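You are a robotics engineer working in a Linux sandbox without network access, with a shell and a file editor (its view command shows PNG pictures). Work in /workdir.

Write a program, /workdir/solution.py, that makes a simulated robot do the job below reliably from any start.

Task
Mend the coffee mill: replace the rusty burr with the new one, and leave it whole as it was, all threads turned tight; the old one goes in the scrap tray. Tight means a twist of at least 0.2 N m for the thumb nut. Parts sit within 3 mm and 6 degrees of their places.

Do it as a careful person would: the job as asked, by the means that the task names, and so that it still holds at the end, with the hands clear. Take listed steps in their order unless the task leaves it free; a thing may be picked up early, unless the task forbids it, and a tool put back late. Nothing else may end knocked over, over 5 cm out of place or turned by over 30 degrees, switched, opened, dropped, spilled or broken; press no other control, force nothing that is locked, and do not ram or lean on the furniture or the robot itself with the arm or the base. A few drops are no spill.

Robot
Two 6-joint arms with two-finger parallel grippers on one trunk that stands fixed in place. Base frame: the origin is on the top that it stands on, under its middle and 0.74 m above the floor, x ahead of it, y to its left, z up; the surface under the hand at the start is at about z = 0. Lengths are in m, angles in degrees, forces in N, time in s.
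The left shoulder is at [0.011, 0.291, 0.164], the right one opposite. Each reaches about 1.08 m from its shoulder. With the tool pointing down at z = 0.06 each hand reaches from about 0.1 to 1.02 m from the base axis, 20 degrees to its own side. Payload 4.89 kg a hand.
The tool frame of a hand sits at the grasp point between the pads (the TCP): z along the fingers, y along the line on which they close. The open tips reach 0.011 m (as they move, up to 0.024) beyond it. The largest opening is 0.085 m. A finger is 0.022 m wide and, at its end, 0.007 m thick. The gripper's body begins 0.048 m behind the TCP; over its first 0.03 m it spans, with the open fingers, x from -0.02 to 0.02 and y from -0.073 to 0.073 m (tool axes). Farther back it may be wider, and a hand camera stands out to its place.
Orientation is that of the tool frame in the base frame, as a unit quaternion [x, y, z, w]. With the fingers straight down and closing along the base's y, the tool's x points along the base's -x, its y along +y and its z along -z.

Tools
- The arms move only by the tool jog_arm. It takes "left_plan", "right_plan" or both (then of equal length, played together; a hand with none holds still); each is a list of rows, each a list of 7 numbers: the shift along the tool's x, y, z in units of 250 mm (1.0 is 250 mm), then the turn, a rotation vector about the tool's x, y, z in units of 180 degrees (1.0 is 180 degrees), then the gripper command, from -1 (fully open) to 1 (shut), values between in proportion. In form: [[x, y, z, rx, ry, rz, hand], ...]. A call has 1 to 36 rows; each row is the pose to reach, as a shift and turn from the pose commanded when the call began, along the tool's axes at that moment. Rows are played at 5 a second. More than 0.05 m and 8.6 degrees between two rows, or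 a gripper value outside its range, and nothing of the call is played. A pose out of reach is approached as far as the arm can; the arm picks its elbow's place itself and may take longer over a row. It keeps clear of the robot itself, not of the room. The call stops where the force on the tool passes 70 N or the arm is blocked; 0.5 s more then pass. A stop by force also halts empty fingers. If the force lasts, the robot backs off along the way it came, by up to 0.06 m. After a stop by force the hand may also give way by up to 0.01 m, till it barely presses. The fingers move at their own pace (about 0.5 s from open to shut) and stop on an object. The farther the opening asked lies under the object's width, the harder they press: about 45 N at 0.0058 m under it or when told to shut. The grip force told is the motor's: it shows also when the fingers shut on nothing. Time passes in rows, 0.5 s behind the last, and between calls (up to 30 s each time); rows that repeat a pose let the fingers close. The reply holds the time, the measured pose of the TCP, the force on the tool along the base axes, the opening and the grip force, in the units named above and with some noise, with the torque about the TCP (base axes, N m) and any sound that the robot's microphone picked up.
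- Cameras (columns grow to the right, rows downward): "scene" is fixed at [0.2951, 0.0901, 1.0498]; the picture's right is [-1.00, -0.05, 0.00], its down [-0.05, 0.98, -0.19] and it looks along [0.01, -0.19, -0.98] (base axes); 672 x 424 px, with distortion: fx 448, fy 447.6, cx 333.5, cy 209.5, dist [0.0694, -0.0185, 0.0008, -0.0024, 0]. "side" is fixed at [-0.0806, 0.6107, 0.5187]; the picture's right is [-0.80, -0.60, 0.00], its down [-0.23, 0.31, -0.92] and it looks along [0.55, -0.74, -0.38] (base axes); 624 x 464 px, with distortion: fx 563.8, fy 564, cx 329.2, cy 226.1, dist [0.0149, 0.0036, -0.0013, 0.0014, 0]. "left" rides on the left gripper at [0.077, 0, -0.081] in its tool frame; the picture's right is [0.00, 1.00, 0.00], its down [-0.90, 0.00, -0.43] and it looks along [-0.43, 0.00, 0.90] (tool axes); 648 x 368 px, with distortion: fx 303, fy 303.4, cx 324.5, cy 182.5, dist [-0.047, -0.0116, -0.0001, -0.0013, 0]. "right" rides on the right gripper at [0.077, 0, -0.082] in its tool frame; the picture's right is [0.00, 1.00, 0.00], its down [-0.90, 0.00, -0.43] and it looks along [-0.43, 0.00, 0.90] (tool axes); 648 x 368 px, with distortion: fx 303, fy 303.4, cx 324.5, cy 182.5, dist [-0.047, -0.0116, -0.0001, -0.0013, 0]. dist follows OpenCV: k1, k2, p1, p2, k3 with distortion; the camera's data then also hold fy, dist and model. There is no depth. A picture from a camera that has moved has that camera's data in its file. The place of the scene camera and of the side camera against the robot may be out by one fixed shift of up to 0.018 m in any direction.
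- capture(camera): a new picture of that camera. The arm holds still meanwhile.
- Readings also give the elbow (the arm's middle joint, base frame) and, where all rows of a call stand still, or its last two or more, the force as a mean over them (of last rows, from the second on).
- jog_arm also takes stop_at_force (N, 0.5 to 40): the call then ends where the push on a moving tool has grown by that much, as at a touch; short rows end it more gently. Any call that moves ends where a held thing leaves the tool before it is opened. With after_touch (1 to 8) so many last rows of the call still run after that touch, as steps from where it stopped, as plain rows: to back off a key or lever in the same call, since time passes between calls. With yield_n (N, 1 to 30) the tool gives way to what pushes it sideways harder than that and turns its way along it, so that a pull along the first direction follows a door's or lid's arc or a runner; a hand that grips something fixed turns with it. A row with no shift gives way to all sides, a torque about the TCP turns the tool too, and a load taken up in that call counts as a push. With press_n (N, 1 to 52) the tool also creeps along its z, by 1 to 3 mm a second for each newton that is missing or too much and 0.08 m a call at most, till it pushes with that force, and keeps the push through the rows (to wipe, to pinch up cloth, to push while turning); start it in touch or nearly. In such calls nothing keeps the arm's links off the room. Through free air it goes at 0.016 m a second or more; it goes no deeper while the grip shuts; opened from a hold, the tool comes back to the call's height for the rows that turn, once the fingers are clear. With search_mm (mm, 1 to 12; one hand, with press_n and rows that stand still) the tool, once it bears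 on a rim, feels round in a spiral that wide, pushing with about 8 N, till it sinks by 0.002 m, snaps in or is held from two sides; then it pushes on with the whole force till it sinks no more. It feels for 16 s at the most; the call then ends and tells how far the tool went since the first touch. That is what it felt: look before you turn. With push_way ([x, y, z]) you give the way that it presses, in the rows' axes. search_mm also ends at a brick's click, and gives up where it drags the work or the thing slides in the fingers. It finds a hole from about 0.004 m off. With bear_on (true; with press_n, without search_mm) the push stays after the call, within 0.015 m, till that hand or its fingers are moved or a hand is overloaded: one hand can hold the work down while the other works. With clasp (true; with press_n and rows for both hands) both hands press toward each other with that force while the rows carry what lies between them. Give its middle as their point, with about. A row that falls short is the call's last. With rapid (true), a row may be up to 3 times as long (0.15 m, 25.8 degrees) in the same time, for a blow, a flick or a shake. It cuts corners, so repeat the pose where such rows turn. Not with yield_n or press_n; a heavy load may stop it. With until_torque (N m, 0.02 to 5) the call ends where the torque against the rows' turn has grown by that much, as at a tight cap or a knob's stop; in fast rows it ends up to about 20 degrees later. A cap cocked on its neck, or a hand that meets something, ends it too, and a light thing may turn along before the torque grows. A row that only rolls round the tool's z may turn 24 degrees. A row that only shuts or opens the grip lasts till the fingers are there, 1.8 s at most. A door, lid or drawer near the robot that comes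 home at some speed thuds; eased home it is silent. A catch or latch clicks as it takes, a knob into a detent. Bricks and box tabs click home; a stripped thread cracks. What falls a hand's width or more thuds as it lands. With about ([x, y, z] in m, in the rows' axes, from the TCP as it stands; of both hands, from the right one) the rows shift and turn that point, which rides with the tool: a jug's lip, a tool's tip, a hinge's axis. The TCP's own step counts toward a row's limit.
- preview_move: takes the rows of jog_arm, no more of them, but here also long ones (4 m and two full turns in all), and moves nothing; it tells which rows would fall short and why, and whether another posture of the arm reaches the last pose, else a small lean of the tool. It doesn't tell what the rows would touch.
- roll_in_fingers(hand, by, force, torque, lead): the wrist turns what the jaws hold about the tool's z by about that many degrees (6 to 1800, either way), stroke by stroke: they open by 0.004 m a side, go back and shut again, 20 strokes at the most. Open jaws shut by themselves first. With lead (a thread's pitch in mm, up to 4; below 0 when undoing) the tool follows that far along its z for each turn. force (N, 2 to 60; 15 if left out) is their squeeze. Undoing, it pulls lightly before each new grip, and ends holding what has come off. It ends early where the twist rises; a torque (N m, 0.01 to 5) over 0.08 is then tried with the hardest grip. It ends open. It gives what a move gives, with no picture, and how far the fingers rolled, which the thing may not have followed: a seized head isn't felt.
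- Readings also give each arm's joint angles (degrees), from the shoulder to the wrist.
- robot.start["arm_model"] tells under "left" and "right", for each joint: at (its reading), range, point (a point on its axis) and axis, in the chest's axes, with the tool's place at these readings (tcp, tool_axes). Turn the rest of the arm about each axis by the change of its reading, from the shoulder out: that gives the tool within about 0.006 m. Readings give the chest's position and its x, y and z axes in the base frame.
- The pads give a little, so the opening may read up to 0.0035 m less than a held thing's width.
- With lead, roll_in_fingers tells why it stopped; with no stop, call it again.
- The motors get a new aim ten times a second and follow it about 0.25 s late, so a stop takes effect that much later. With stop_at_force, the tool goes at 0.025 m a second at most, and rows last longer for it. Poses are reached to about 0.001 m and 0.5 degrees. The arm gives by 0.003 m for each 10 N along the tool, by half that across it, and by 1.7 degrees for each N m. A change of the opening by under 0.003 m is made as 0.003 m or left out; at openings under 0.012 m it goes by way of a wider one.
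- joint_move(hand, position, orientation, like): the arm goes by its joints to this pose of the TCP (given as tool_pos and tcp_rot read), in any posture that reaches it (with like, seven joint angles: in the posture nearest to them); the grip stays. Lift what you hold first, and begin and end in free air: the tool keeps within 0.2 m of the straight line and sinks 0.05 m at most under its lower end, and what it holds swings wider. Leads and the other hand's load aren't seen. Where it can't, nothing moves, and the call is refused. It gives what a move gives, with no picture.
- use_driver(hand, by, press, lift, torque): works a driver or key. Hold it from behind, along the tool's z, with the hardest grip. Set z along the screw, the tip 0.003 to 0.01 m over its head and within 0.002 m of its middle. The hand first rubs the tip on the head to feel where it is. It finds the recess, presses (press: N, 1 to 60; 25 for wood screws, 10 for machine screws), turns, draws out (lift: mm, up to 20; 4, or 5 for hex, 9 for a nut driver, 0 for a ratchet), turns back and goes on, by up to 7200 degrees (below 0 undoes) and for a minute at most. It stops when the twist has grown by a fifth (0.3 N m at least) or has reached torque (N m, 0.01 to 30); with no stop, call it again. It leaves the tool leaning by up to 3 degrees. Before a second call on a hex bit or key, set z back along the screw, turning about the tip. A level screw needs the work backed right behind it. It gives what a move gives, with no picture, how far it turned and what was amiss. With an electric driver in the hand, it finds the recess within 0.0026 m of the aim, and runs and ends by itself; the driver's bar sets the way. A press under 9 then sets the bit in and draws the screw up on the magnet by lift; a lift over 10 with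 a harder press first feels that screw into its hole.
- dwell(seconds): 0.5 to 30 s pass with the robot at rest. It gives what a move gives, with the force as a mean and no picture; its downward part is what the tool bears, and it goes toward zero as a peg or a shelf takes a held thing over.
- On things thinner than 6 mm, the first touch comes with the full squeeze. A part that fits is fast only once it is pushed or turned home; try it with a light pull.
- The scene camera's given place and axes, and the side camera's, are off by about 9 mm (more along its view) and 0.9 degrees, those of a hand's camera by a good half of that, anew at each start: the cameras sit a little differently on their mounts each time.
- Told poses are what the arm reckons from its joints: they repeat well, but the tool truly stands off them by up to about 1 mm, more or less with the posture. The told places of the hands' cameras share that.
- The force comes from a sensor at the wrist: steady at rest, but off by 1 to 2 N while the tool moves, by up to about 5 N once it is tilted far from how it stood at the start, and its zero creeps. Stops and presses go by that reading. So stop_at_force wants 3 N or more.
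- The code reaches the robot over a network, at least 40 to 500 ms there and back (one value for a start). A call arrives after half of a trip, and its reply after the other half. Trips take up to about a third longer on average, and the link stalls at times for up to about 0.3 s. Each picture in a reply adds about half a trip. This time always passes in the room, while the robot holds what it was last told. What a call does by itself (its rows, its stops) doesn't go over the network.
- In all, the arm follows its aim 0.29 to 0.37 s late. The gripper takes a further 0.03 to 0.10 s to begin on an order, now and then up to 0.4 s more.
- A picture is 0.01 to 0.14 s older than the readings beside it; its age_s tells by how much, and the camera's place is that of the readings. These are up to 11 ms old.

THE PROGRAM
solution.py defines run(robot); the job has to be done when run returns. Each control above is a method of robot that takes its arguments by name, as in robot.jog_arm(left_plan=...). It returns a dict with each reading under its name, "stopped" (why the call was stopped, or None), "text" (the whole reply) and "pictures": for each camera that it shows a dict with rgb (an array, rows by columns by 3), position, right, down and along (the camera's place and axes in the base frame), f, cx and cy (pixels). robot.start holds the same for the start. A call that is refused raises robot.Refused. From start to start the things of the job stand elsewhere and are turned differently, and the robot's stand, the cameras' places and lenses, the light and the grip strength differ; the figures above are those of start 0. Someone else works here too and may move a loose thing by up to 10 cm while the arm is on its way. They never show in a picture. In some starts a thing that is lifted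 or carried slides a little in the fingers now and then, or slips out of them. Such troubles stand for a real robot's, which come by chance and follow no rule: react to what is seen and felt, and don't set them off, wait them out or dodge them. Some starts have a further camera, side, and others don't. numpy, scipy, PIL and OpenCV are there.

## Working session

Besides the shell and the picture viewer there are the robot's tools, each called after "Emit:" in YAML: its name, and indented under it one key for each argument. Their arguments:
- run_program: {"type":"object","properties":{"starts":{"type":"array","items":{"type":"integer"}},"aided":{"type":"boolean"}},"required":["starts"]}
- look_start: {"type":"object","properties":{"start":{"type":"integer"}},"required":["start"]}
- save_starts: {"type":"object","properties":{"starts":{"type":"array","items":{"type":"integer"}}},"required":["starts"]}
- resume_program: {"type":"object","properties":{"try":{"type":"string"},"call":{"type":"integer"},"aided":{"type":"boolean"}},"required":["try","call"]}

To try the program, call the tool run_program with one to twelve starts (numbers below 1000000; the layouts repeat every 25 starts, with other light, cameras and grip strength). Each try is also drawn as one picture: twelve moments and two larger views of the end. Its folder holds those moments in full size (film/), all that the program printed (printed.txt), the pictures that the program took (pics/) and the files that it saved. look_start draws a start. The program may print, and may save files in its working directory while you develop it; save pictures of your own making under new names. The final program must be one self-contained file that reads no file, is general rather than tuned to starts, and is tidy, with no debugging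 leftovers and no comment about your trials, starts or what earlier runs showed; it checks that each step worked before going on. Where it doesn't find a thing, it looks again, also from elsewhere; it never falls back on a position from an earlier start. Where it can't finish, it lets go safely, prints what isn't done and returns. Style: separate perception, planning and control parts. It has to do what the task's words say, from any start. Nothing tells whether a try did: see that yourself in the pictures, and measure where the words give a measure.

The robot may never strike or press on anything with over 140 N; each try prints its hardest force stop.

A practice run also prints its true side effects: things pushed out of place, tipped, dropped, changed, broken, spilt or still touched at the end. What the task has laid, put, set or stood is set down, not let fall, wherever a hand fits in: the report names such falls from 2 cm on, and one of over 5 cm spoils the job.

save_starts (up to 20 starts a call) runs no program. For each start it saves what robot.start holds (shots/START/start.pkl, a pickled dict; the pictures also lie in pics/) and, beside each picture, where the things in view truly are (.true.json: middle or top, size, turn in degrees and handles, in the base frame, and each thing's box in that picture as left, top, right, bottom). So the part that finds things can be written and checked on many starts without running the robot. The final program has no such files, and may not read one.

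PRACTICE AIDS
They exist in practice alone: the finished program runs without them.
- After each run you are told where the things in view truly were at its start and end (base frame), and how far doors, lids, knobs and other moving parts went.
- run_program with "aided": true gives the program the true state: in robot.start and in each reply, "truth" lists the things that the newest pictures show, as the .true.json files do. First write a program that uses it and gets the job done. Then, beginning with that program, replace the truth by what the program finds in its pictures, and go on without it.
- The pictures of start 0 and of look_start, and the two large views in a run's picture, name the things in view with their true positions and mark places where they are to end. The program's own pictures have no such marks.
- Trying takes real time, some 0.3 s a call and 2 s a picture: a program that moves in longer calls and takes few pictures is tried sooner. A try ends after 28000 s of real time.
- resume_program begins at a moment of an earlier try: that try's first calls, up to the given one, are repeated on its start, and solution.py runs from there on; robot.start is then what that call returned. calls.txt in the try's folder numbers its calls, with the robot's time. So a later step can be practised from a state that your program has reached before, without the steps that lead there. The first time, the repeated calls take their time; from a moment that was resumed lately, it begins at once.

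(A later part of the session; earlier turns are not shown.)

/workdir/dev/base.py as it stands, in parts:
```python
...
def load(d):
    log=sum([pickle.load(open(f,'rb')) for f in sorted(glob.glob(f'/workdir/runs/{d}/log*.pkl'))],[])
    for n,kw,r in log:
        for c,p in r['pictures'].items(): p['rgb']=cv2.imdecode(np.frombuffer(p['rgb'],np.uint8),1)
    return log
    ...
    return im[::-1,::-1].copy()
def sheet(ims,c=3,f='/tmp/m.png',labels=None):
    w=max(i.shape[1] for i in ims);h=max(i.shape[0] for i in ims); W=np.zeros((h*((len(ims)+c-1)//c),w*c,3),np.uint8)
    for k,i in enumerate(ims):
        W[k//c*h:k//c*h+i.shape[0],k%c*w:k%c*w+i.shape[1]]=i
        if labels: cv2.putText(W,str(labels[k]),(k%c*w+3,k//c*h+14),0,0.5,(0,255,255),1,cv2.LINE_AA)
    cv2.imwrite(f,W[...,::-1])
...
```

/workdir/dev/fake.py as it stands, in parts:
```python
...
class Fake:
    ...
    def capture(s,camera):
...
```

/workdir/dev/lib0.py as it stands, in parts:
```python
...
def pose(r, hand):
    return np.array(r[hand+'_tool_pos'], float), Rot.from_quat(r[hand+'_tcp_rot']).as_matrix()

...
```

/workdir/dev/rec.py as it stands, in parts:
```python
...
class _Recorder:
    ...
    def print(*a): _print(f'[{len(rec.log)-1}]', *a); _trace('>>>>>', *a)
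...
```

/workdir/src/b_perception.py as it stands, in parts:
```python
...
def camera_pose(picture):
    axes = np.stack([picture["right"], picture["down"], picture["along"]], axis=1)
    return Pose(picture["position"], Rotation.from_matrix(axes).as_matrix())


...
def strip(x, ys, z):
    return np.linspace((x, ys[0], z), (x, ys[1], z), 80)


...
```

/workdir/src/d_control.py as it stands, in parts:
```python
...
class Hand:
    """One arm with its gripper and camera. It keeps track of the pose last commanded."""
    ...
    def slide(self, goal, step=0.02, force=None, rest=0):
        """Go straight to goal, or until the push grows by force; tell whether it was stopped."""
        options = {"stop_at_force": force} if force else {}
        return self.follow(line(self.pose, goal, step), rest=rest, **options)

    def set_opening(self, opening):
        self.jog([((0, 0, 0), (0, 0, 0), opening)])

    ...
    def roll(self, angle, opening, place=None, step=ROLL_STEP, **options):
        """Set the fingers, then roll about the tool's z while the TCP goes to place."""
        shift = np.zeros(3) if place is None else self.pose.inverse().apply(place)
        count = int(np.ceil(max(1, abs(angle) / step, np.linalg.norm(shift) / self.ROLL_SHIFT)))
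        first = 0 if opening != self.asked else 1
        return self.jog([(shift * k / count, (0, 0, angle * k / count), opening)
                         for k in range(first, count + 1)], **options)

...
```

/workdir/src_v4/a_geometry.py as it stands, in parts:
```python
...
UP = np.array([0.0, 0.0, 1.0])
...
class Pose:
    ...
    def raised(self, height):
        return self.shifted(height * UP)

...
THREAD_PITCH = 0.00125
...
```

```bash
cd /workdir && cat > /tmp/s.py <<'E'
import cv2,sys,numpy as np,json
d=sys.argv[1]; ns=sys.argv[2].split(','); c=int(sys.argv[3]) if len(sys.argv)>3 else 3
ims=[]
for n in ns:
    i=cv2.imread(f'/workdir/runs/{d}/pics/{int(n):03d}_left.png')[::-1,::-1].copy()
    j=json.load(open(f'/workdir/runs/{d}/pics/{int(n):03d}_left.json'))
    r=j['right']; print(n, np.round(j['position'],3), 'yaw of right', round(float(np.degrees(np.arctan2(r[1],r[0])))))
    cv2.putText(i,n,(3,16),0,0.6,(0,255,255),2); ims.append(i)
h,w=ims[0].shape[:2]; W=np.zeros((h*((len(ims)+c-1)//c),w*c,3),np.uint8)
for k,i in enumerate(ims): W[k//c*h:k//c*h+h,k%c*w:k%c*w+w]=i
cv2.imwrite('/tmp/m.png',W)
E
python3 /tmp/s.py 031_start606 62,64,76,78,81,93 2; grep -n "def find_on_shaft" -A32 src/b_perception.py
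```

```text
62 [ 0.33  -0.072  0.342] yaw of right -29
64 [ 0.33  -0.072  0.296] yaw of right -29
76 [ 0.322 -0.212  0.352] yaw of right -159
78 [ 0.306 -0.202  0.342] yaw of right -175
81 [ 0.306 -0.202  0.297] yaw of right -175
93 [ 0.181 -0.03   0.168] yaw of right 140
490:    def find_on_shaft(self, views, thing):
491-        """Tell whether a dropped part has fallen on to the shaft, and note it there."""
492-        if not self.find(views, BOX):
493-            return False
494-        seated = self.world[BOX].raised(thing.seat + THREAD_LENGTH * (thing is NUT))
495-        if thing is CRANK:
496-            found = self.find_crank_on_shaft(views, 0.5)
497-        else:
498-            fit = settle(views, {thing: seated}, self.around(views, [thing]), 0.002)
499-            found = fit.support() > self.LIKELY and gap(fit.poses[thing], seated) < 0.003
500-            if found:
501-                self.world[thing] = seated
502-        if found:
503-            self.stack.append(thing)
504-        return found
505-
506-    def find_crank_on_shaft(self, views, least=0.35):
507-        """Measure which way the crank points; without the nut it droops on the shaft."""
508-        droop = 0.0 if NUT in self.stack else CRANK_DROOP
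509-        seated = self.world[BOX] @ Pose((CRANK.seat + 0.0002 * droop) * UP, turn(y=droop))
510-        as_before = self.world[CRANK].yaw - seated.yaw + np.arange(-12, 13, 3)
511-        fit, other = (settle(views, {CRANK: seated}, self.around(views, [CRANK]), 0.003, yaws)
512-                      for yaws in (as_before, range(0, 360, 4)))
513-        if other.support() > fit.support() + 0.1:
514-            fit = other
515-        knob = fit.poses[CRANK].apply([KNOB_X, 0, 0]) - seated.p
516-        yaw = np.degrees(np.arctan2(knob[1], knob[0])) - seated.yaw
517-        if fit.support() > least:
518-            self.world.update(moved({CRANK: seated}, 0, 0, 0, yaw))
519-        return fit.support() > least
520-
521-    def sight_mill(self, view):
522-        """The mill as a camera sees it whose place on the tool is not known well; or None."""
```

View /tmp/m.png

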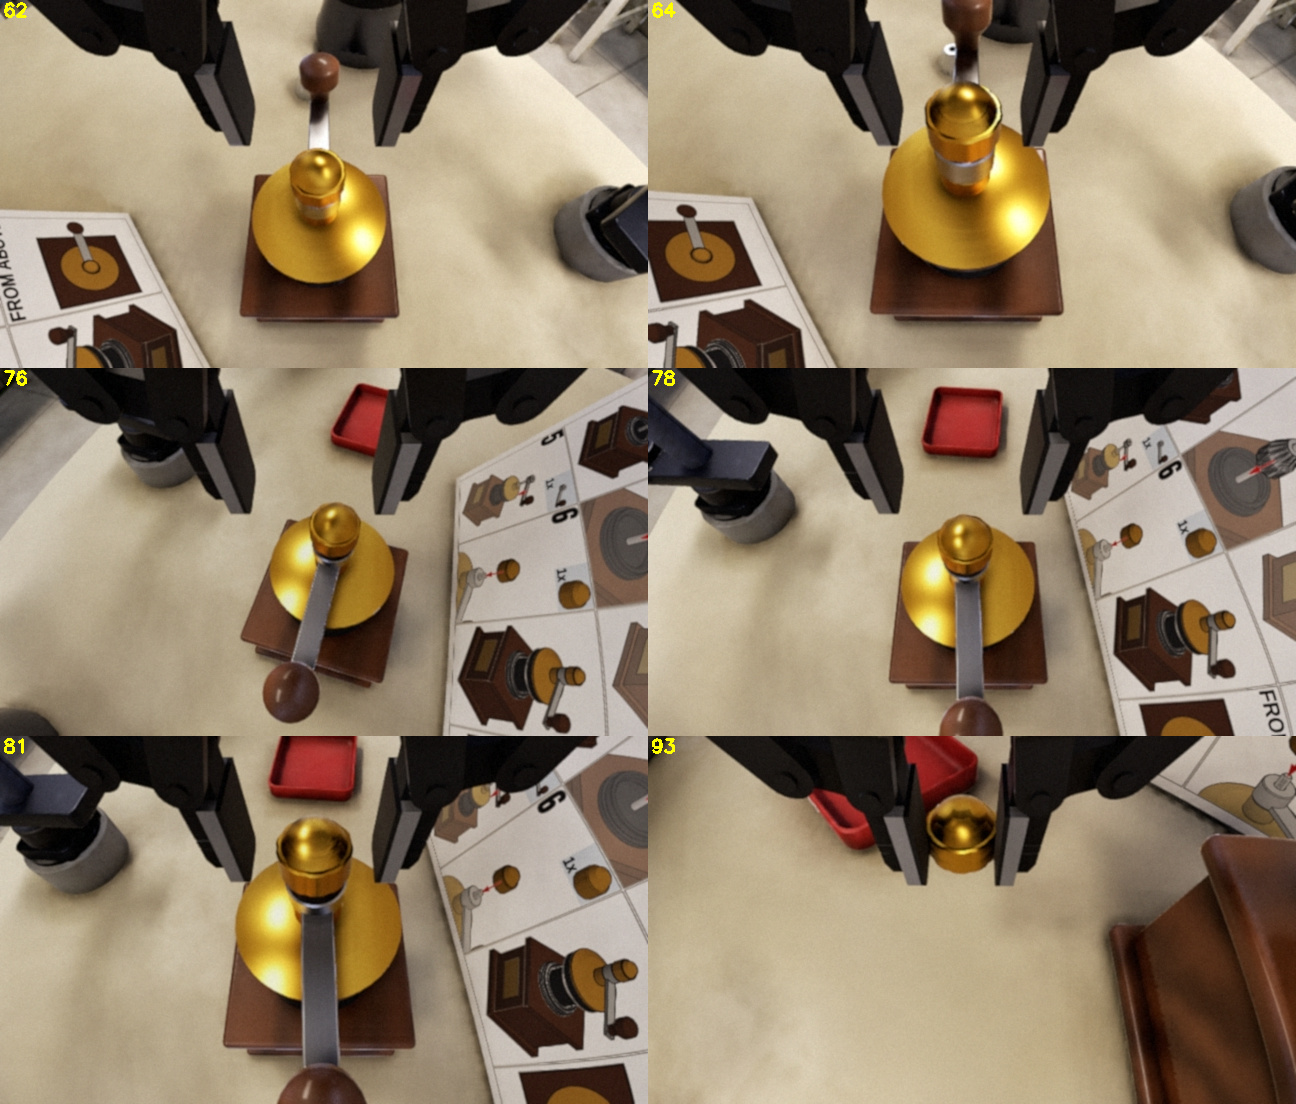

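```bash
cd /workdir && cat dev/build.sh && cat > dev/probe.py <<'E'


def run(robot):
    hand = Hand(robot, "left")
    def tell(tag, truth=False):
        r = hand.reading
        s = f"{tag:10s} p {r['left_tool_pos']} F {r['left_wrist_force']} T {r['left_ft_torque']} w {r['left_gripper_width']} g {r['left_grasp_force']} q6 {hand.wrist_roll} {r['stopped']}"
        print(s, [l[:80] for l in r['text'].split('\n') if 'sound' in l.lower() or 'heard' in l.lower()])
        if truth:
            for t in robot.capture(camera='left').get('truth', []):
                if t['name'] in ('coffee mill box', 'thumb nut', 'mill crank'): print('        ', t['name'], t.get('centre'), t.get('yaw'), t.get('tilt'))
    hand.reading = robot.dwell(seconds=0.5); hand.pose = hand.measured; hand.asked = hand.opening
    tell('begin', True)
    place = hand.pose.p.copy()
    hand.roll(hand.wrist_roll + 50, 0.038, place); tell('back')
    hand.set_opening(0.0); tell('shut', True)
    for k in range(5):
        place = place + UP * THREAD_PITCH * 20 / 360
        hand.roll(-20, 0.0, place, step=8); tell(f'roll{k}', True)
    hand.roll(hand.wrist_roll + 166, 0.038, place); tell('back', True)
    for k in range(4):
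        place = place + UP * THREAD_PITCH * 83 / 360
        hand.roll(-83, 0.024, place); tell(f'light{k}', True)
E
cat dev/resume.py | head -40; grep -n "THREAD_\|SHAFT_TOP" src/a_geometry.py src/b_perception.py src/c_planning.py | head
```

```text
#!/bin/bash
cd /workdir
( for f in src/a_geometry.py src/b_perception.py src/c_planning.py src/d_control.py; do python3 -c "import sys;print(open('$f').read().strip('\n')+'\n\n')"; done; cat "$@" ) > solution.py
python3 -m py_compile solution.py && wc -l solution.py

_S = {(0.3495, 0.1749, 0.1498): ({'mill box': ([0.2742001777697024, -0.14677658986653622, 5.412537591347732e-09], [[0.9134079281390277, 0.40704539895786696, 0.0], [-0.40704539895786684, 0.9134079281390275, 0.0], [0.0, 0.0, 1.0]]), 'leaflet': ([0.5229078671986479, -0.15456904182976375, 1.1138121223532873e-09], [[0.9830125772302652, -0.18353820585129368, 0.0], [0.18353820585129368, 0.9830125772302652, 0.0], [0.0, 0.0, 1.0]]), 'scrap tray': ([0.21034943753283597, 0.22942249024910996, -7.489808812881229e-09], [[0.00574023718416652, 0.999983524702817, 0.0], [-0.9999835247028169, 0.005740237184166523, 0.0], [0.0, 0.0, 1.0]]), 'thumb nut': ([0.23069049932452163, 0.026934340986753708, -8.580992047092146e-10], [[-1.0, 9.931206615043554e-10, 0.0], [-9.931206615043554e-10, -1.0, 0.0], [0.0, 0.0, 1.0]]), 'rusty burr': ([0.21202773792896593, 0.22910173647330678, 0.003999997120214678], [[0.5021939599648915, 0.8647550095690578, 0.0], [-0.8647550095690577, 0.5021939599648915, 0.0], [0.0, 0.0, 1.0]]), 'new burr': ([0.2742001777697024, -0.14677658986653622, 0.09000000541253758], [[0.9134079281390277, 0.40704539895786696, 0.0], [-0.40704539895786684, 0.9134079281390275, 0.0], [0.0, 0.0, 1.0]]), 'hopper': ([0.2742001777697024, -0.14677658986653622, 0.09000000541253758], [[0.9134079281390277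, 0.40704539895786696, 0.0], [-0.40704539895786684, 0.9134079281390275, 0.0], [0.0, 0.0, 1.0]]), 'cover': ([0.2742001777697024, -0.14677658986653622, 0.1350000054125376], [[0.9134079281390277, 0.40704539895786696, 0.0], [-0.40704539895786684, 0.9134079281390275, 0.0], [0.0, 0.0, 1.0]]), 'crank': ([0.3447352193396048, 0.18808463307130527, 0.016724996868553506], [[-0.069473747958295, -0.9972530980375761, 0.02568378474998811], [-0.9616283423439843, 0.06009765432675195, -0.2676923666173231], [0.2654135067124286, -0.04329584736298219, -0.9631620528528585]])}, ['new burr', 'hopper', 'cover']), (0.3159, 0.1332, 0.1497): ({'mill box': ([0.2742001777697024, -0.14677658986653622, 5.412537591347732e-09], [[0.9134079281390277, 0.40704539895786696, 0.0], [-0.40704539895786684, 0.9134079281390275, 0.0], [0.0, 0.0, 1.0]]), 'leaflet': ([0.5229078671986479, -0.15456904182976375, 1.1138121223532873e-09], [[0.9830125772302652, -0.18353820585129368, 0.0], [0.18353820585129368, 0.9830125772302652, 0.0], [0.0, 0.0, 1.0]]), 'scrap tray': ([0.21034943753283597, 0.22942249024910996, -7.489808812881229e-09], [[0.00574023718416652, 0.999983524702817, 0.0], [-0.9999835247028169, 0.005740237184166523, 0.0], [0.0, 0.0, 1.0]]), 'thumb nut': ([0.23112052666953786, 0.02742787165796999, -1.6424286006593102e-09], [[-1.0, 7.553667104789256e-10, 0.0], [-7.553667104789256e-10, -1.0, 0.0], [0.0, 0.0, 1.0]]), 'rusty burr': ([0.212067017138795, 0.228687011687248, 0.003999996118564446], [[0.5021939601287265, 0.864755009473913, 0.0], [-0.8647550094739129, 0.5021939601287265, 0.0], [0.0, 0.0, 1.0]]), 'new burr': ([0.2742001777697024, -0.14677658986653622, 0.09000000541253758], [[0.9134079281390277, 0.40704539895786696, 0.0], [-0.40704539895786684, 0.9134079281390275, 0.0], [0.0, 0.0, 1.0]]), 'hopper': ([0.2742001777697024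, -0.14677658986653622, 0.09000000541253758], [[0.9134079281390277, 0.40704539895786696, 0.0], [-0.40704539895786684, 0.9134079281390275, 0.0], [0.0, 0.0, 1.0]]), 'cover': ([0.2742001777697024, -0.14677658986653622, 0.1350000054125376], [[0.9134079281390277, 0.40704539895786696, 0.0], [-0.40704539895786684, 0.9134079281390275, 0.0], [0.0, 0.0, 1.0]]), 'crank': ([0.32, 0.12000000000000044, 0.016771991057518858], [[-0.8747778864447242, -0.42920507954401227, -0.2248258194267718], [-0.40202634013822963, 0.9019566258505068, -0.15763586812470487], [0.2704412528116998, -0.04751047019328507, -0.9615634581241381]])}, ['new burr', 'hopper', 'cover']), (0.3852, 0.193, 0.1503): ({'mill box': ([0.2742001777697024, -0.14677658986653622, 5.412537591347732e-09], [[0.9134079281390277, 0.40704539895786696, 0.0], [-0.40704539895786684, 0.9134079281390275, 0.0], [0.0, 0.0, 1.0]]), 'leaflet': ([0.5229078671986479, -0.15456904182976375, 1.1138121223532873e-09], [[0.9830125772302652, -0.18353820585129368, 0.0], [0.18353820585129368, 0.9830125772302652, 0.0], [0.0, 0.0, 1.0]]), 'scrap tray': ([0.20974598995821417, 0.2291641435168024, -1.1004063195038232e-08], [[0.0043507669919252605, 0.9999905353685015, 0.0], [-0.9999905353685012, 0.004350766991925262, 0.0], [0.0, 0.0, 1.0]]), 'thumb nut': ([0.23068313944225724, 0.026869897771804138, -1.8442333365137833e-09], [[-1.0, 6.845259620583581e-10, 0.0], [-6.845259620583581e-10, -1.0, 0.0], [0.0, 0.0, 1.0]]), 'rusty burr': ([0.21218170929972838, 0.227947886829336, 0.003999995180737664], [[0.5021939601601502, 0.8647550094556642, 0.0], [-0.8647550094556641, 0.5021939601601502, 0.0], [0.0, 0.0, 1.0]]), 'new burr': ([0.2742001777697024, -0.14677658986653622, 0.09000000541253758], [[0.9134079281390277, 0.40704539895786696, 0.0], [-0.40704539895786684, 0.9134079281390275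, 0.0], [0.0, 0.0, 1.0]]), 'hopper': ([0.2742001777697024, -0.14677658986653622, 0.09000000541253758], [[0.9134079281390277, 0.40704539895786696, 0.0], [-0.40704539895786684, 0.9134079281390275, 0.0], [0.0, 0.0, 1.0]]), 'cover': ([0.2742001777697024, -0.14677658986653622, 0.1350000054125376], [[0.9134079281390277, 0.40704539895786696, 0.0], [-0.40704539895786684, 0.9134079281390275, 0.0], [0.0, 0.0, 1.0]]), 'crank': ([0.38, 0.1800000000000005, 0.016706801615928177], [[-0.8990115048050705, -0.3772042934638141, -0.22247524630975793], [-0.35163884711499815, 0.9245769511538865, -0.14665463713984161], [0.2610142437258119, -0.05361326689774209, -0.9638449990453827]])}, ['new burr', 'hopper', 'cover']), (0.3623, 0.097, 0.1501): ({'mill box': ([0.2742001777697024, -0.14677658986653622, 5.412537591347732e-09], [[0.9134079281390277, 0.40704539895786696, 0.0], [-0.40704539895786684, 0.9134079281390275, 0.0], [0.0, 0.0, 1.0]]), 'leaflet': ([0.5229078671986479, -0.15456904182976375, 1.1138121223532873e-09], [[0.9830125772302652, -0.18353820585129368, 0.0], [0.18353820585129368, 0.9830125772302652, 0.0], [0.0, 0.0, 1.0]]), 'scrap tray': ([0.20952013733179717, 0.22811323968619904, -1.4731404483747942e-08], [[0.009189754178250338, 0.9999577733175253, 0.0], [-0.9999577733175251, 0.009189754178250341, 0.0], [0.0, 0.0, 1.0]]), 'thumb nut': ([0.23057773141758678, 0.027164987330278136, -2.5992644988428283e-09], [[-1.0, 7.2397601800995e-10, 0.0], [-7.2397601800995e-10, -1.0, 0.0], [0.0, 0.0, 1.0]]), 'rusty burr': ([0.21127012142694082, 0.2282332973554676, 0.0039999939610539876], [[0.502193960238304, 0.8647550094102776, 0.0], [-0.8647550094102775, 0.502193960238304, 0.0], [0.0, 0.0, 1.0]]), 'new burr': ([0.2742001777697024, -0.14677658986653622, 0.09000000541253758], [[0.9134079281390277, 0.40704539895786696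, 0.0], [-0.40704539895786684, 0.9134079281390275, 0.0], [0.0, 0.0, 1.0]]), 'hopper': ([0.2742001777697024, -0.14677658986653622, 0.09000000541253758], [[0.9134079281390277, 0.40704539895786696, 0.0], [-0.40704539895786684, 0.9134079281390275, 0.0], [0.0, 0.0, 1.0]]), 'cover': ([0.2742001777697024, -0.14677658986653622, 0.1350000054125376], [[0.9134079281390277, 0.40704539895786696, 0.0], [-0.40704539895786684, 0.9134079281390275, 0.0], [0.0, 0.0, 1.0]]), 'crank': ([0.35, 0.09000000000000041, 0.01703409235336225], [[-0.4965944645040023, -0.8555489365048764, -0.14638973689899965], [-0.8352411701327345, 0.5169022308761443, -0.18757470893104358], [0.23614852432163078, 0.02912217300683792, -0.9712804813750124]])}, ['new burr', 'hopper', 'cover'])}
_steps = Repair.steps
def _resumed(self):
    by = {t.name: t for t in (BOX, NEW_BURR, OLD_BURR, HOPPER, COVER, CRANK, NUT, TRAY, LEAFLET)}
    W, K = _S[min(_S, key=lambda p: np.linalg.norm(self.hand.pose.p - p))]
    self.world.update({by[n]: Pose(p, np.array(R)) for n, (p, R) in W.items()}); self.stack[:] = [by[n] for n in K]
    self.hand.mount = Pose([0.08041010199492431, 0.0011326961691931383, -0.08541310943294146], np.array([[-0.002532793361411319, -0.9032512173875257, -0.42910467632704863], [0.9999695306467359, -0.005456201990067445, 0.005582798401337358], [-0.0073839512413599795, -0.42907746171034944, 0.9032375153392759]])); self.crank_yaw = -89.91479419366482
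    self.hand.told_mount = Pose([0.07600104799895202, -0.0004479989520010455, -0.08190000000000003], np.array([[-0.0026753268732801643, -0.9023012700771312, -0.43109773908397725], [0.9999957997550076, -0.0019333050170929444, -0.0021593526931048585], [0.0011149432557045202, -0.4311017053421463, 0.9023026524136065]])); self.hand.stand_still()
    self.missing = next((t for t, p in self.world.items() if p.tilt > 10), None)
    return _steps(self)[9:10]
Repair.steps = _resumed
_run1 = run
def run(robot):
    robot.start.setdefault('arm_model', {'left': {'at': [28.19, 6.64, 0.0, 76.86, 83.52, 90.0, 28.22], 'range': [[-170.0, 170.0], [-95.0, 112.0], [0.0, 0.0], [2.0, 164.0], [-66.0, 273.0], [-170.0, 170.0], [-175.0, 175.0]], 'point': [[0.06, 0.42, 0.0], [-0.0052, 0.2984, 0.0], [-0.0052, 0.2984, 0.0], [0.1, 0.3906, 0.4222], [0.4433, 0.2067, 0.4666], [0.3833, 0.0947, 0.4666], [0.4715, 0.0475, 0.3666]], 'axis': [[0.0, 0.0, -1.0], [0.4723, 0.8814, 0.0], [0.0, 0.0, 0.0], [0.4723, 0.8814, 0.0], [-0.4723, -0.8814, 0.0], [0.8814, -0.4723, 0.0005], [-0.0004, 0.0002, 1.0]], 'slides': [False, False, False, False, False, False, False], 'tcp': [0.4715, 0.0474, 0.2246], 'tool_axes': [[-1.0, -0.0005, -0.0004], [-0.0005, 1.0, -0.0002], [0.0004, -0.0002, -1.0]]}, 'right': {'at': [-32.97, -6.23, 0.0, 87.8, 81.65, 89.97, -32.99], 'range': [[-170.0, 170.0], [-95.0, 112.0], [0.0, 0.0], [2.0, 164.0], [-66.0, 273.0], [-170.0, 170.0], [-175.0, 175.0]], 'point': [[0.06, -0.42, 0.0], [0.1351, -0.3042, 0.0], [0.1351, -0.3042, 0.0], [0.0251, -0.389, 0.4225], [0.3505, -0.6001, 0.48], [0.4196, -0.4935, 0.48], [0.5036, -0.5479, 0.3801]], 'axis': [[0.0, 0.0, 1.0], [0.5442, 0.839, 0.0], [0.0, 0.0, 0.0], [0.5442, 0.839, 0.0], [-0.5442, -0.839, 0.0], [-0.839, 0.5442, -0.0013], [0.0014, -0.0002, -1.0]], 'slides':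 [False, False, False, False, False, False, False], 'tcp': [0.5038, -0.548, 0.2381], 'tool_axes': [[-1.0, -0.0004, -0.0014], [-0.0004, 1.0, -0.0002], [0.0014, -0.0002, -1.0]]}}); robot.start.setdefault('chest position', [0.0, 0.0, 0.164]); robot.start.setdefault('pictures', {})
    _run1(robot)
src/a_geometry.py:196:SHAFT_TOP = 0.192
src/a_geometry.py:197:THREAD_PITCH = 0.00125
src/a_geometry.py:198:THREAD_LENGTH = 0.007
src/a_geometry.py:216:             lathe("steel", (0.004, 0.090), (0.004, SHAFT_TOP), sides=16)], symmetry=90)
src/b_perception.py:494:        seated = self.world[BOX].raised(thing.seat + THREAD_LENGTH * (thing is NUT))
src/c_planning.py:449:        lift = max(SHAFT_TOP + 0.022 - pose.p[2], 0.05) if is_on_mill(pose) else self.HOVER
```

```bash
cd /workdir && dev/build.sh src/e_job.py dev/probe.py
```

```text
2150 solution.py
```

Emit:
resume_program:
  try: "031_start606"
  call: 49
  aided: true

```text
start 606: the program ran to its end; ended at 154 s after 26 calls; force stops 0; side effects: lapmill nut is still touched; picture: runs/033_start606/film.png
truly, at the start (base frame, m): coffee mill box middle [0.29, -0.137, 0.096], turned -119.0 degrees; new burr middle [0.192, -0.359, 0.014], turned 125.0 degrees; mill hopper middle [0.29, -0.137, 0.116], turned -119.0 degrees; hopper cover middle [0.29, -0.137, 0.152], turned -119.0 degrees; mill crank middle [0.27, -0.174, 0.186], turned -119.0 degrees; thumb nut middle [0.29, -0.137, 0.193], turned -119.0 degrees; scrap tray top [0.26, 0.18, 0.004], turned -90.0 degrees; leaflet middle [0.526, -0.069, 0.133], turned -81.0 degrees
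truly, at the end (base frame, m): coffee mill box middle [0.289, -0.138, 0.096], turned -114.0 degrees; new burr middle [0.192, -0.359, 0.014], turned 125.0 degrees; mill hopper middle [0.289, -0.138, 0.116], turned -114.0 degrees; hopper cover middle [0.289, -0.138, 0.152], turned -114.0 degrees; mill crank middle [0.272, -0.177, 0.183], turned -114.0 degrees; thumb nut middle [0.289, -0.138, 0.201], turned 156.0 degrees; scrap tray top [0.26, 0.18, 0.004], turned -90.0 degrees; leaflet middle [0.526, -0.069, 0.133], turned -81.0 degrees; scrap tray middle [0.26, 0.18, 0.011], turned -90.0 degrees
75, 0.183] -119.0 7
         thumb nut [0.29, -0.137, 0.2] 137.0 0
roll1      p [0.2908, -0.1376, 0.2146] F [1.4, 3.1, 0.5] T [0.0, -0.11, -0.4] w 0.026 g 38.5 q6 -10.3 None []
         coffee mill box [0.29, -0.137, 0.096] -119.0 0
         mill crank [0.27, -0.175, 0.183] -119.0 7
         thumb nut [0.29, -0.137, 0.2] 137.0 0
roll2      p [0.2899, -0.1382, 0.2164] F [-1.5, 0.8, -0.5] T [-0.1, -0.23, -0.01] w 0.0276 g 38.3 q6 10.2 None []
         coffee mill box [0.289, -0.137, 0.096] -114.0 0
         mill crank [0.272, -0.177, 0.183] -114.0 7
         thumb nut [0.289, -0.138, 0.203] 143.0 0
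roll3      p [0.2899, -0.1383, 0.2155] F [-0.7, 0.4, 0.4] T [-0.05, -0.1, -0.01] w 0.0276 g 38.3 q6 30.2 None []
         coffee mill box [0.289, -0.137, 0.096] -114.0 0
         mill crank [0.272, -0.177, 0.183] -114.0 7
         thumb nut [0.289, -0.138, 0.202] 163.0 0
roll4      p [0.2899, -0.1382, 0.2156] F [-0.1, 0.9, -0.3] T [-0.07, -0.05, 0.0] w 0.0276 g 38.8 q6 50.3 None []
         coffee mill box [0.289, -0.137, 0.096] -114.0 0
         mill crank [0.272, -0.177, 0.183] -114.0 7
         thumb nut [0.289, -0.138, 0.202] -177.0 0
back       p [0.29, -0.1381, 0.2162] F [-1.0, 0.0, 0.0] T [0.01, -0.15, -0.02] w 0.0376 g 0.1 q6 -166.2 None []
         coffee mill box [0.289, -0.137, 0.096] -114.0 0
         mill crank [0.272, -0.177, 0.183] -114.0 7
         thumb nut [0.289, -0.138, 0.2] -176.0 0
light0     p [0.2903, -0.1378, 0.2162] F [-2.6, 3.2, 2.5] T [-0.04, -0.01, -0.02] w 0.028 g 19.0 q6 -83.2 None []
         coffee mill box [0.289, -0.138, 0.096] -114.0 0
         mill crank [0.272, -0.177, 0.183] -114.0 7
         thumb nut [0.289, -0.138, 0.201] -93.0 0
light1     p [0.2899, -0.1377, 0.2162] F [-3.5, 2.9, 0.7] T [-0.05, -0.1, 0.0] w 0.028 g 18.6 q6 0.0 None []
         coffee mill box [0.289, -0.138, 0.096] -114.0 0
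         mill crank [0.272, -0.177, 0.183] -114.0 7
         thumb nut [0.29, -0.138, 0.201] -10.0 0
light2     p [0.2899, -0.1381, 0.2162] F [-4.1, 2.1, 0.6] T [-0.02, -0.21, -0.01] w 0.028 g 18.8 q6 82.8 None []
         coffee mill box [0.289, -0.138, 0.096] -114.0 0
         mill crank [0.272, -0.177, 0.183] -114.0 7
         thumb nut [0.29, -0.138, 0.201] 73.0 0
light3     p [0.2902, -0.1383, 0.2162] F [-0.8, 1.4, 0.2] T [-0.16, -0.13, 0.0] w 0.028 g 18.4 q6 165.6 None []
         coffee mill box [0.289, -0.138, 0.096] -114.0 0
         mill crank [0.272, -0.177, 0.183] -114.0 7
         thumb nut [0.289, -0.138, 0.201] 156.0 0
```

```bash
cd /workdir && head -22 runs/033_start606/printed.txt; dev/build.sh src/e_job.py; grep -n "undo_nut" runs/032_start606/trace.txt | cut -c1-200 | head -40
```

```text
begin      p [0.2907, -0.138, 0.2145] F [-0.5, 0.4, 0.8] T [-0.05, -0.07, 0.0] w 0.0464 g 0.1 q6 -64.6 None []
         coffee mill box [0.291, -0.137, 0.096] -119.0 0
         mill crank [0.27, -0.175, 0.183] -119.0 7
         thumb nut [0.291, -0.137, 0.2] 135.0 0
back       p [0.2907, -0.138, 0.2145] F [-1.6, 0.9, 0.3] T [-0.11, -0.24, 0.01] w 0.0384 g 0.0 q6 -49.8 None []
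shut       p [0.2907, -0.138, 0.2147] F [-1.0, 1.0, 0.5] T [-0.09, -0.2, -0.02] w 0.0268 g 39.1 q6 -49.9 None []
         coffee mill box [0.291, -0.137, 0.096] -119.0 0
         mill crank [0.27, -0.175, 0.183] -119.0 7
         thumb nut [0.291, -0.137, 0.2] 136.0 0
roll0      p [0.2908, -0.1377, 0.2146] F [2.1, -0.5, 0.4] T [-0.04, -0.19, -0.3] w 0.028 g 39.4 q6 -30.3 None []
         coffee mill box [0.29, -0.137, 0.096] -119.0 0
         mill crank [0.27, -0.175, 0.183] -119.0 7
         thumb nut [0.29, -0.137, 0.2] 137.0 0
roll1      p [0.2908, -0.1376, 0.2146] F [1.4, 3.1, 0.5] T [0.0, -0.11, -0.4] w 0.026 g 38.5 q6 -10.3 None []
         coffee mill box [0.29, -0.137, 0.096] -119.0 0
         mill crank [0.27, -0.175, 0.183] -119.0 7
         thumb nut [0.29, -0.137, 0.2] 137.0 0
roll2      p [0.2899, -0.1382, 0.2164] F [-1.5, 0.8, -0.5] T [-0.1, -0.23, -0.01] w 0.0276 g 38.3 q6 10.2 None []
         coffee mill box [0.289, -0.137, 0.096] -114.0 0
         mill crank [0.272, -0.177, 0.183] -114.0 7
         thumb nut [0.289, -0.138, 0.203] 143.0 0
roll3      p [0.2899, -0.1383, 0.2155] F [-0.7, 0.4, 0.4] T [-0.05, -0.1, -0.01] w 0.0276 g 38.3 q6 30.2 None []
2127 solution.py
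19:14 undo_nut/loosen_nut/reach_round/go_to_best t 31.4 l [0.2908, -0.1385, 0.2526] F [-1.4, -0.5, -0.2] Tz -0.01 w 0.0464 g 0.1 q6 -79.5
20:15 undo_nut/loosen_nut/reach_round/confirm/spot capture
22:16 undo_nut/loosen_nut/reach_round/slide t 35.1 l [0.2906, -0.1385, 0.2077] F [-1.2, 0.1, 1.3] Tz 0.01 w 0.0464 g 0.0 q6 -79.5
23:17 undo_nut/loosen_nut/reach_round/confirm/spot capture
25:18 undo_nut/loosen_nut/reach_round/slide t 36.5 l [0.2905, -0.1373, 0.2078] F [-1.2, 0.0, 0.6] Tz 0.0 w 0.0464 g 0.1 q6 -79.6
26:19 undo_nut/loosen_nut/stroke/roll t 38.2 l [0.2918, -0.1383, 0.208] F [-0.7, -0.1, 0.1] Tz 0.0 w 0.0384 g 0.1 q6 -49.9
27:20 undo_nut/loosen_nut/stroke/roll t 42.1 l [0.2916, -0.1374, 0.208] F [1.1, 2.9, 0.3] Tz -0.03 w 0.026 g 38.3 q6 50.1
28:21 undo_nut/stroke/roll t 45.8 l [0.2914, -0.1375, 0.2077] F [-0.3, 0.8, 0.4] Tz 0.0 w 0.038 g 0.1 q6 -166.1
29:22 undo_nut/stroke/roll t 50.6 l [0.2913, -0.1381, 0.2092] F [-2.6, -2.3, 0.7] Tz -0.02 w 0.026 g 11.1 q6 166.2
30:23 undo_nut/stroke/roll t 54.8 l [0.2917, -0.1378, 0.2089] F [-0.8, 1.2, 0.0] Tz 0.0 w 0.0376 g 0.0 q6 -166.2
31:24 undo_nut/stroke/roll t 59.1 l [0.2911, -0.138, 0.2101] F [-2.6, -2.4, -0.5] Tz -0.03 w 0.0276 g 19.6 q6 166.2
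32:25 undo_nut/stroke/roll t 63.4 l [0.2912, -0.1382, 0.2097] F [-0.5, 0.3, 0.8] Tz 0.01 w 0.038 g 0.1 q6 -166.3
33:26 undo_nut/stroke/roll t 67.7 l [0.2911, -0.1382, 0.2111] F [0.0, 0.7, 0.4] Tz -0.03 w 0.0272 g 14.6 q6 166.1
34:27 undo_nut/stroke/roll t 72.0 l [0.291, -0.1384, 0.2113] F [-0.6, 0.9, 0.0] Tz -0.01 w 0.038 g 0.0 q6 -166.2
35:28 undo_nut/stroke/roll t 76.2 l [0.2912, -0.1379, 0.2126] F [-0.9, 1.1, 0.2] Tz -0.02 w 0.026 g 8.9 q6 166.3
36:29 undo_nut/stroke/roll t 80.6 l [0.2914, -0.1377, 0.2124] F [-0.8, 0.4, 0.3] Tz 0.0 w 0.0388 g 0.1 q6 -166.1
37:30 undo_nut/stroke/roll t 84.8 l [0.2911, -0.138, 0.2136] F [-0.6, 0.6, 0.0] Tz -0.02 w 0.0276 g 18.7 q6 165.8
38:31 undo_nut/stroke/roll t 89.1 l [0.2911, -0.138, 0.2141] F [-0.9, 0.4, -0.4] Tz -0.01 w 0.038 g 0.1 q6 -165.9
39:32 undo_nut/stroke/roll t 93.4 l [0.2909, -0.1381, 0.2153] F [-0.7, 0.4, -0.2] Tz -0.02 w 0.0272 g 14.9 q6 166.1
40:33 undo_nut/stroke/roll t 97.7 l [0.2906, -0.1383, 0.2151] F [-0.8, -0.2, 0.2] Tz 0.0 w 0.038 g 0.0 q6 -166.1
41:34 undo_nut/stroke/roll t 101.9 l [0.2906, -0.1381, 0.2154] F [-0.2, 1.1, -0.1] Tz 0.01 w 0.026 g 8.5 q6 166.3
42:35 undo_nut/set_opening t 103.5 l [0.2906, -0.1381, 0.2156] F [-0.1, 1.1, -0.9] Tz 0.01 w 0.0256 g 37.2 q6 166.3
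43:36 undo_nut/nut_is_free/slide t 105.4 l [0.291, -0.1381, 0.2218] F [-0.8, 1.0, -0.8] Tz -0.01 w 0.0256 g 36.9 q6 166.3
44:37 undo_nut/take_up/lift_off_shaft/slide t 106.8 l [0.2909, -0.1384, 0.24] F [-1.3, 0.7, -0.8] Tz -0.01 w 0.0256 g 37.0 q6 166.3
45:38 undo_nut/set_aside/park/carry_over/go_to_best t 112.5 l [0.2898, 0.03, 0.0853] F [-0.8, 0.7, 0.2] Tz 0.01 w 0.0256 g 37.5 q6 77.2
46:39 undo_nut/set_aside/park capture
48:40 undo_nut/set_aside/park/lower_to/slide t 114.2 l [0.29, 0.0298, 0.0559] F [-0.6, 0.2, 0.0] Tz 0.01 w 0.0256 g 37.2 q6 77.2
49:41 undo_nut/set_aside/park/lower_to/slide t 117.1 l [0.2898, 0.0297, 0.0259] F [-0.3, 0.5, 1.3] Tz 0.01 w 0.0256 g 37.0 q6 77.3 stopped in row 9 (left hand): the force on the tool changed by as muc
50:42 undo_nut/set_aside/park/leave/let_go/set_opening t 118.4 l [0.2898, 0.0297, 0.0259] F [-0.4, 0.6, 0.9] Tz 0.02 w 0.046 g 0.1 q6 77.2
51:43 undo_nut/set_aside/park/leave/slide t 120.5 l [0.2892, 0.0294, 0.0863] F [-1.5, 0.0, -0.8] Tz 0.0 w 0.046 g 0.0 q6 77.3
52:44 undo_nut/set_aside/park/leave/spot capture
```

```bash
cd /workdir && python3 - <<'E'
s=open('dev/probe.py').read()
s=s[:s.index("    place = hand.pose.p.copy()")]
open('dev/probe_head.py','w').write(s)
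open('dev/probe.py','w').write(s+'''    hand.set_opening(0.0); tell('shut', True)
    before = hand.pose
    print(hand.slide(before.raised(0.006), 0.0015, force=8)); tell('pull', True)
    print(hand.slide(hand.pose.raised(0.018), 0.015)); tell('lift', True)
''')
E
dev/build.sh src/e_job.py dev/probe.py
```

```text
2144 solution.py
```

Emit:
resume_program:
  try: "031_start606"
  call: 49
  aided: true

```text
start 606: the program ran to its end; ended at 135 s after 9 calls; force stops 0; side effects: lapmill nut is still touched; picture: runs/034_start606/film.png
truly, at the start (base frame, m): coffee mill box middle [0.29, -0.137, 0.096], turned -119.0 degrees; new burr middle [0.192, -0.359, 0.014], turned 125.0 degrees; mill hopper middle [0.29, -0.137, 0.116], turned -119.0 degrees; hopper cover middle [0.29, -0.137, 0.152], turned -119.0 degrees; mill crank middle [0.27, -0.174, 0.186], turned -119.0 degrees; thumb nut middle [0.29, -0.137, 0.193], turned -119.0 degrees; scrap tray top [0.26, 0.18, 0.004], turned -90.0 degrees; leaflet middle [0.526, -0.069, 0.133], turned -81.0 degrees
truly, at the end (base frame, m): coffee mill box middle [0.291, -0.137, 0.096], turned -119.0 degrees; new burr middle [0.192, -0.359, 0.014], turned 125.0 degrees; mill hopper middle [0.291, -0.137, 0.116], turned -119.0 degrees; hopper cover middle [0.291, -0.137, 0.152], turned -119.0 degrees; mill crank middle [0.27, -0.175, 0.183], turned -119.0 degrees; thumb nut middle [0.29, -0.137, 0.225], turned 135.0 degrees; scrap tray top [0.26, 0.18, 0.004], turned -90.0 degrees; leaflet middle [0.526, -0.069, 0.133], turned -81.0 degrees; scrap tray middle [0.26, 0.18, 0.011], turned -90.0 degrees
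begin      p [0.2907, -0.138, 0.2145] F [-0.5, 0.4, 0.8] T [-0.05, -0.07, 0.0] w 0.0464 g 0.1 q6 -64.6 None []
         coffee mill box [0.291, -0.137, 0.096] -119.0 0
         mill crank [0.27, -0.175, 0.183] -119.0 7
         thumb nut [0.291, -0.137, 0.2] 135.0 0
shut       p [0.2908, -0.138, 0.2148] F [-0.3, -0.5, 0.9] T [0.09, -0.04, 0.04] w 0.0268 g 38.2 q6 -64.6 None []
         coffee mill box [0.291, -0.137, 0.096] -119.0 0
         mill crank [0.27, -0.175, 0.183] -119.0 7
         thumb nut [0.291, -0.137, 0.2] 135.0 0
False
pull       p [0.291, -0.1383, 0.2205] F [-0.7, -0.1, -0.8] T [0.03, -0.1, 0.0] w 0.0268 g 38.1 q6 -64.6 None []
         coffee mill box [0.291, -0.137, 0.096] -119.0 0
         mill crank [0.27, -0.175, 0.183] -119.0 7
         thumb nut [0.291, -0.137, 0.206] 135.0 0
False
lift       p [0.2906, -0.1379, 0.2388] F [-1.6, 0.1, -1.0] T [0.0, -0.22, 0.0] w 0.0268 g 38.6 q6 -64.6 None []
         coffee mill box [0.291, -0.137, 0.096] -119.0 0
         mill crank [0.27, -0.175, 0.183] -119.0 7
         thumb nut [0.29, -0.137, 0.225] 135.0 0
```

Emit:
resume_program:
  try: "031_start606"
  call: 62
  aided: true

```text
start 606: the program ran to its end; ended at 160 s after 9 calls; force stops 0; side effects: lapmill nut is still touched; picture: runs/035_start606/film.png
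truly, at the start (base frame, m): coffee mill box middle [0.29, -0.137, 0.096], turned -119.0 degrees; new burr middle [0.192, -0.359, 0.014], turned 125.0 degrees; mill hopper middle [0.29, -0.137, 0.116], turned -119.0 degrees; hopper cover middle [0.29, -0.137, 0.152], turned -119.0 degrees; mill crank middle [0.27, -0.174, 0.186], turned -119.0 degrees; thumb nut middle [0.29, -0.137, 0.193], turned -119.0 degrees; scrap tray top [0.26, 0.18, 0.004], turned -90.0 degrees; leaflet middle [0.526, -0.069, 0.133], turned -81.0 degrees
truly, at the end (base frame, m): coffee mill box middle [0.299, -0.124, 0.096], turned -85.0 degrees; new burr middle [0.192, -0.359, 0.014], turned 125.0 degrees; mill hopper middle [0.299, -0.123, 0.116], turned -85.0 degrees; hopper cover middle [0.299, -0.124, 0.152], turned -85.0 degrees; mill crank middle [0.304, -0.166, 0.183], turned -83.0 degrees; thumb nut middle [0.299, -0.124, 0.225], turned 171.0 degrees; scrap tray top [0.26, 0.18, 0.004], turned -90.0 degrees; leaflet middle [0.526, -0.069, 0.133], turned -81.0 degrees; scrap tray middle [0.26, 0.18, 0.011], turned -90.0 degrees
begin      p [0.2996, -0.123, 0.2143] F [-1.4, 0.0, 0.7] T [0.01, -0.21, 0.0] w 0.046 g 0.1 q6 148.1 None []
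         coffee mill box [0.299, -0.124, 0.096] -85.0 0
         mill crank [0.304, -0.166, 0.183] -83.0 7
         thumb nut [0.299, -0.124, 0.2] 172.0 0
shut       p [0.2992, -0.1231, 0.2145] F [-3.4, 0.3, 1.2] T [-0.13, -0.15, 0.01] w 0.0272 g 39.0 q6 148.1 None []
         coffee mill box [0.299, -0.124, 0.096] -85.0 0
         mill crank [0.304, -0.166, 0.183] -83.0 7
         thumb nut [0.299, -0.124, 0.2] 171.0 0
False
pull       p [0.2994, -0.1232, 0.2206] F [-1.5, 0.7, -1.3] T [-0.08, -0.22, -0.01] w 0.0272 g 39.7 q6 148.2 None []
         coffee mill box [0.299, -0.124, 0.096] -85.0 0
         mill crank [0.304, -0.166, 0.183] -83.0 7
         thumb nut [0.299, -0.124, 0.207] 171.0 0
False
lift       p [0.2991, -0.1232, 0.2387] F [-1.7, 0.6, -1.2] T [-0.07, -0.24, -0.02] w 0.0272 g 39.5 q6 148.2 None []
         coffee mill box [0.299, -0.124, 0.096] -85.0 0
         mill crank [0.304, -0.166, 0.183] -83.0 7
         thumb nut [0.299, -0.124, 0.225] 171.0 0
```

```bash
cd /workdir && dev/build.sh src/e_job.py; cat > dev/pc.py <<'E'
import sys,json,glob,numpy as np
d=sys.argv[1]; a,b=int(sys.argv[2]),int(sys.argv[3])
calls=[l.split() for l in open(f'/workdir/runs/{d}/calls.txt') if l.strip()]
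js=sorted(glob.glob(f'/workdir/runs/{d}/pics/*_left.json'))[1:]
k=0; t0=0
for c in calls:
    s=f'{c[0]} +{float(c[1])-t0:.1f} {c[3]}'; t0=float(c[1])
    if c[3]=='capture':
        j=json.load(open(js[k])); s+=f" {js[k][-13:-10]} {np.round(j['position'],3)}"; k+=1
    if a<=int(c[0])<=b: print(s)
E
cat runs/031_start616/printed.txt; python3 dev/pc.py 031_start616 88 135; grep -n "OLD_BURR" src/*.py | head -30
```

```text
2127 solution.py
Trying again: the rusty burr could not be reached: the fingers met something.
Trying again: the rusty burr could not be reached: the fingers met something.
The mill is mended.
88 +1.7 jog_arm
89 +0.0 capture 112 [0.361 0.005 0.237]
90 +2.8 jog_arm
91 +0.1 capture 114 [ 0.351 -0.184  0.353]
92 +6.0 jog_arm
93 +3.3 jog_arm
94 +2.7 jog_arm
95 +0.0 capture 119 [ 0.154 -0.185  0.443]
96 +2.4 jog_arm
97 +0.1 capture 121 [ 0.352 -0.183  0.354]
98 +6.1 jog_arm
99 +3.2 jog_arm
100 +2.3 jog_arm
101 +0.1 capture 126 [ 0.166 -0.119  0.444]
102 +4.2 jog_arm
103 +0.1 capture 128 [ 0.351 -0.182  0.354]
104 +6.4 jog_arm
105 +0.0 capture 131 [ 0.35  -0.182  0.229]
106 +1.0 jog_arm
107 +1.7 jog_arm
108 +5.0 jog_arm
109 +1.1 jog_arm
110 +4.7 jog_arm
111 +0.1 capture 138 [0.314 0.127 0.201]
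112 +1.1 jog_arm
113 +2.7 jog_arm
114 +1.0 jog_arm
115 +1.9 jog_arm
116 +0.1 capture 143 [0.312 0.13  0.202]
117 +7.1 jog_arm
118 +3.1 jog_arm
119 +0.1 capture 147 [ 0.29  -0.314  0.198]
120 +3.6 jog_arm
121 +0.1 capture 149 [ 0.291 -0.313  0.138]
122 +0.9 jog_arm
123 +1.7 jog_arm
124 +1.5 jog_arm
125 +2.7 jog_arm
126 +0.1 capture 155 [ 0.346 -0.183  0.352]
127 +1.5 jog_arm
128 +1.4 jog_arm
129 +9.3 jog_arm
130 +3.2 jog_arm
131 +1.5 jog_arm
132 +1.7 jog_arm
133 +2.0 jog_arm
134 +0.1 capture 164 [ 0.348 -0.183  0.356]
135 +3.0 jog_arm
src/a_geometry.py:218:OLD_BURR = burr_model("rusty burr", "rust")
src/a_geometry.py:250:STACK = (OLD_BURR, HOPPER, COVER, CRANK, NUT)
src/b_perception.py:294:    OLD_BURR: [("rust", True, band(0.007, 0.014, 0.02)),
src/b_perception.py:311:           OLD_BURR: (["rust"], (0, 0, 0.015), 0.012, 0.026),
src/b_perception.py:367:    cell = 0.002 if first in (NEW_BURR, OLD_BURR, NUT, CRANK) else 0.005
src/c_planning.py:168:         OLD_BURR: corner_grips(0.0015, 0.0365, 0.042),
src/c_planning.py:181:    OLD_BURR: [pinches(0.001, 0.0365, 0.05, ALL_ROUND)],
src/c_planning.py:184:LUMPS = {NUT: 0.027, CRANK: 0.032, OLD_BURR: 0.036, NEW_BURR: 0.036}
src/c_planning.py:187:         OLD_BURR: (30, 120), NEW_BURR: (30, 120)}
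src/e_job.py:395:            if not self.observer.find([self.view], OLD_BURR):
src/e_job.py:396:                self.hunt(OLD_BURR)
src/e_job.py:407:        if OLD_BURR not in self.world:
src/e_job.py:409:        in_tray = self.world[TRAY].inverse() @ self.world[OLD_BURR]
src/e_job.py:410:        return np.all(np.abs(in_tray.apply(OLD_BURR.corners.mean(axis=0))) < (0.048, 0.038, 0.028))
src/e_job.py:415:        self.fetch(OLD_BURR)
```

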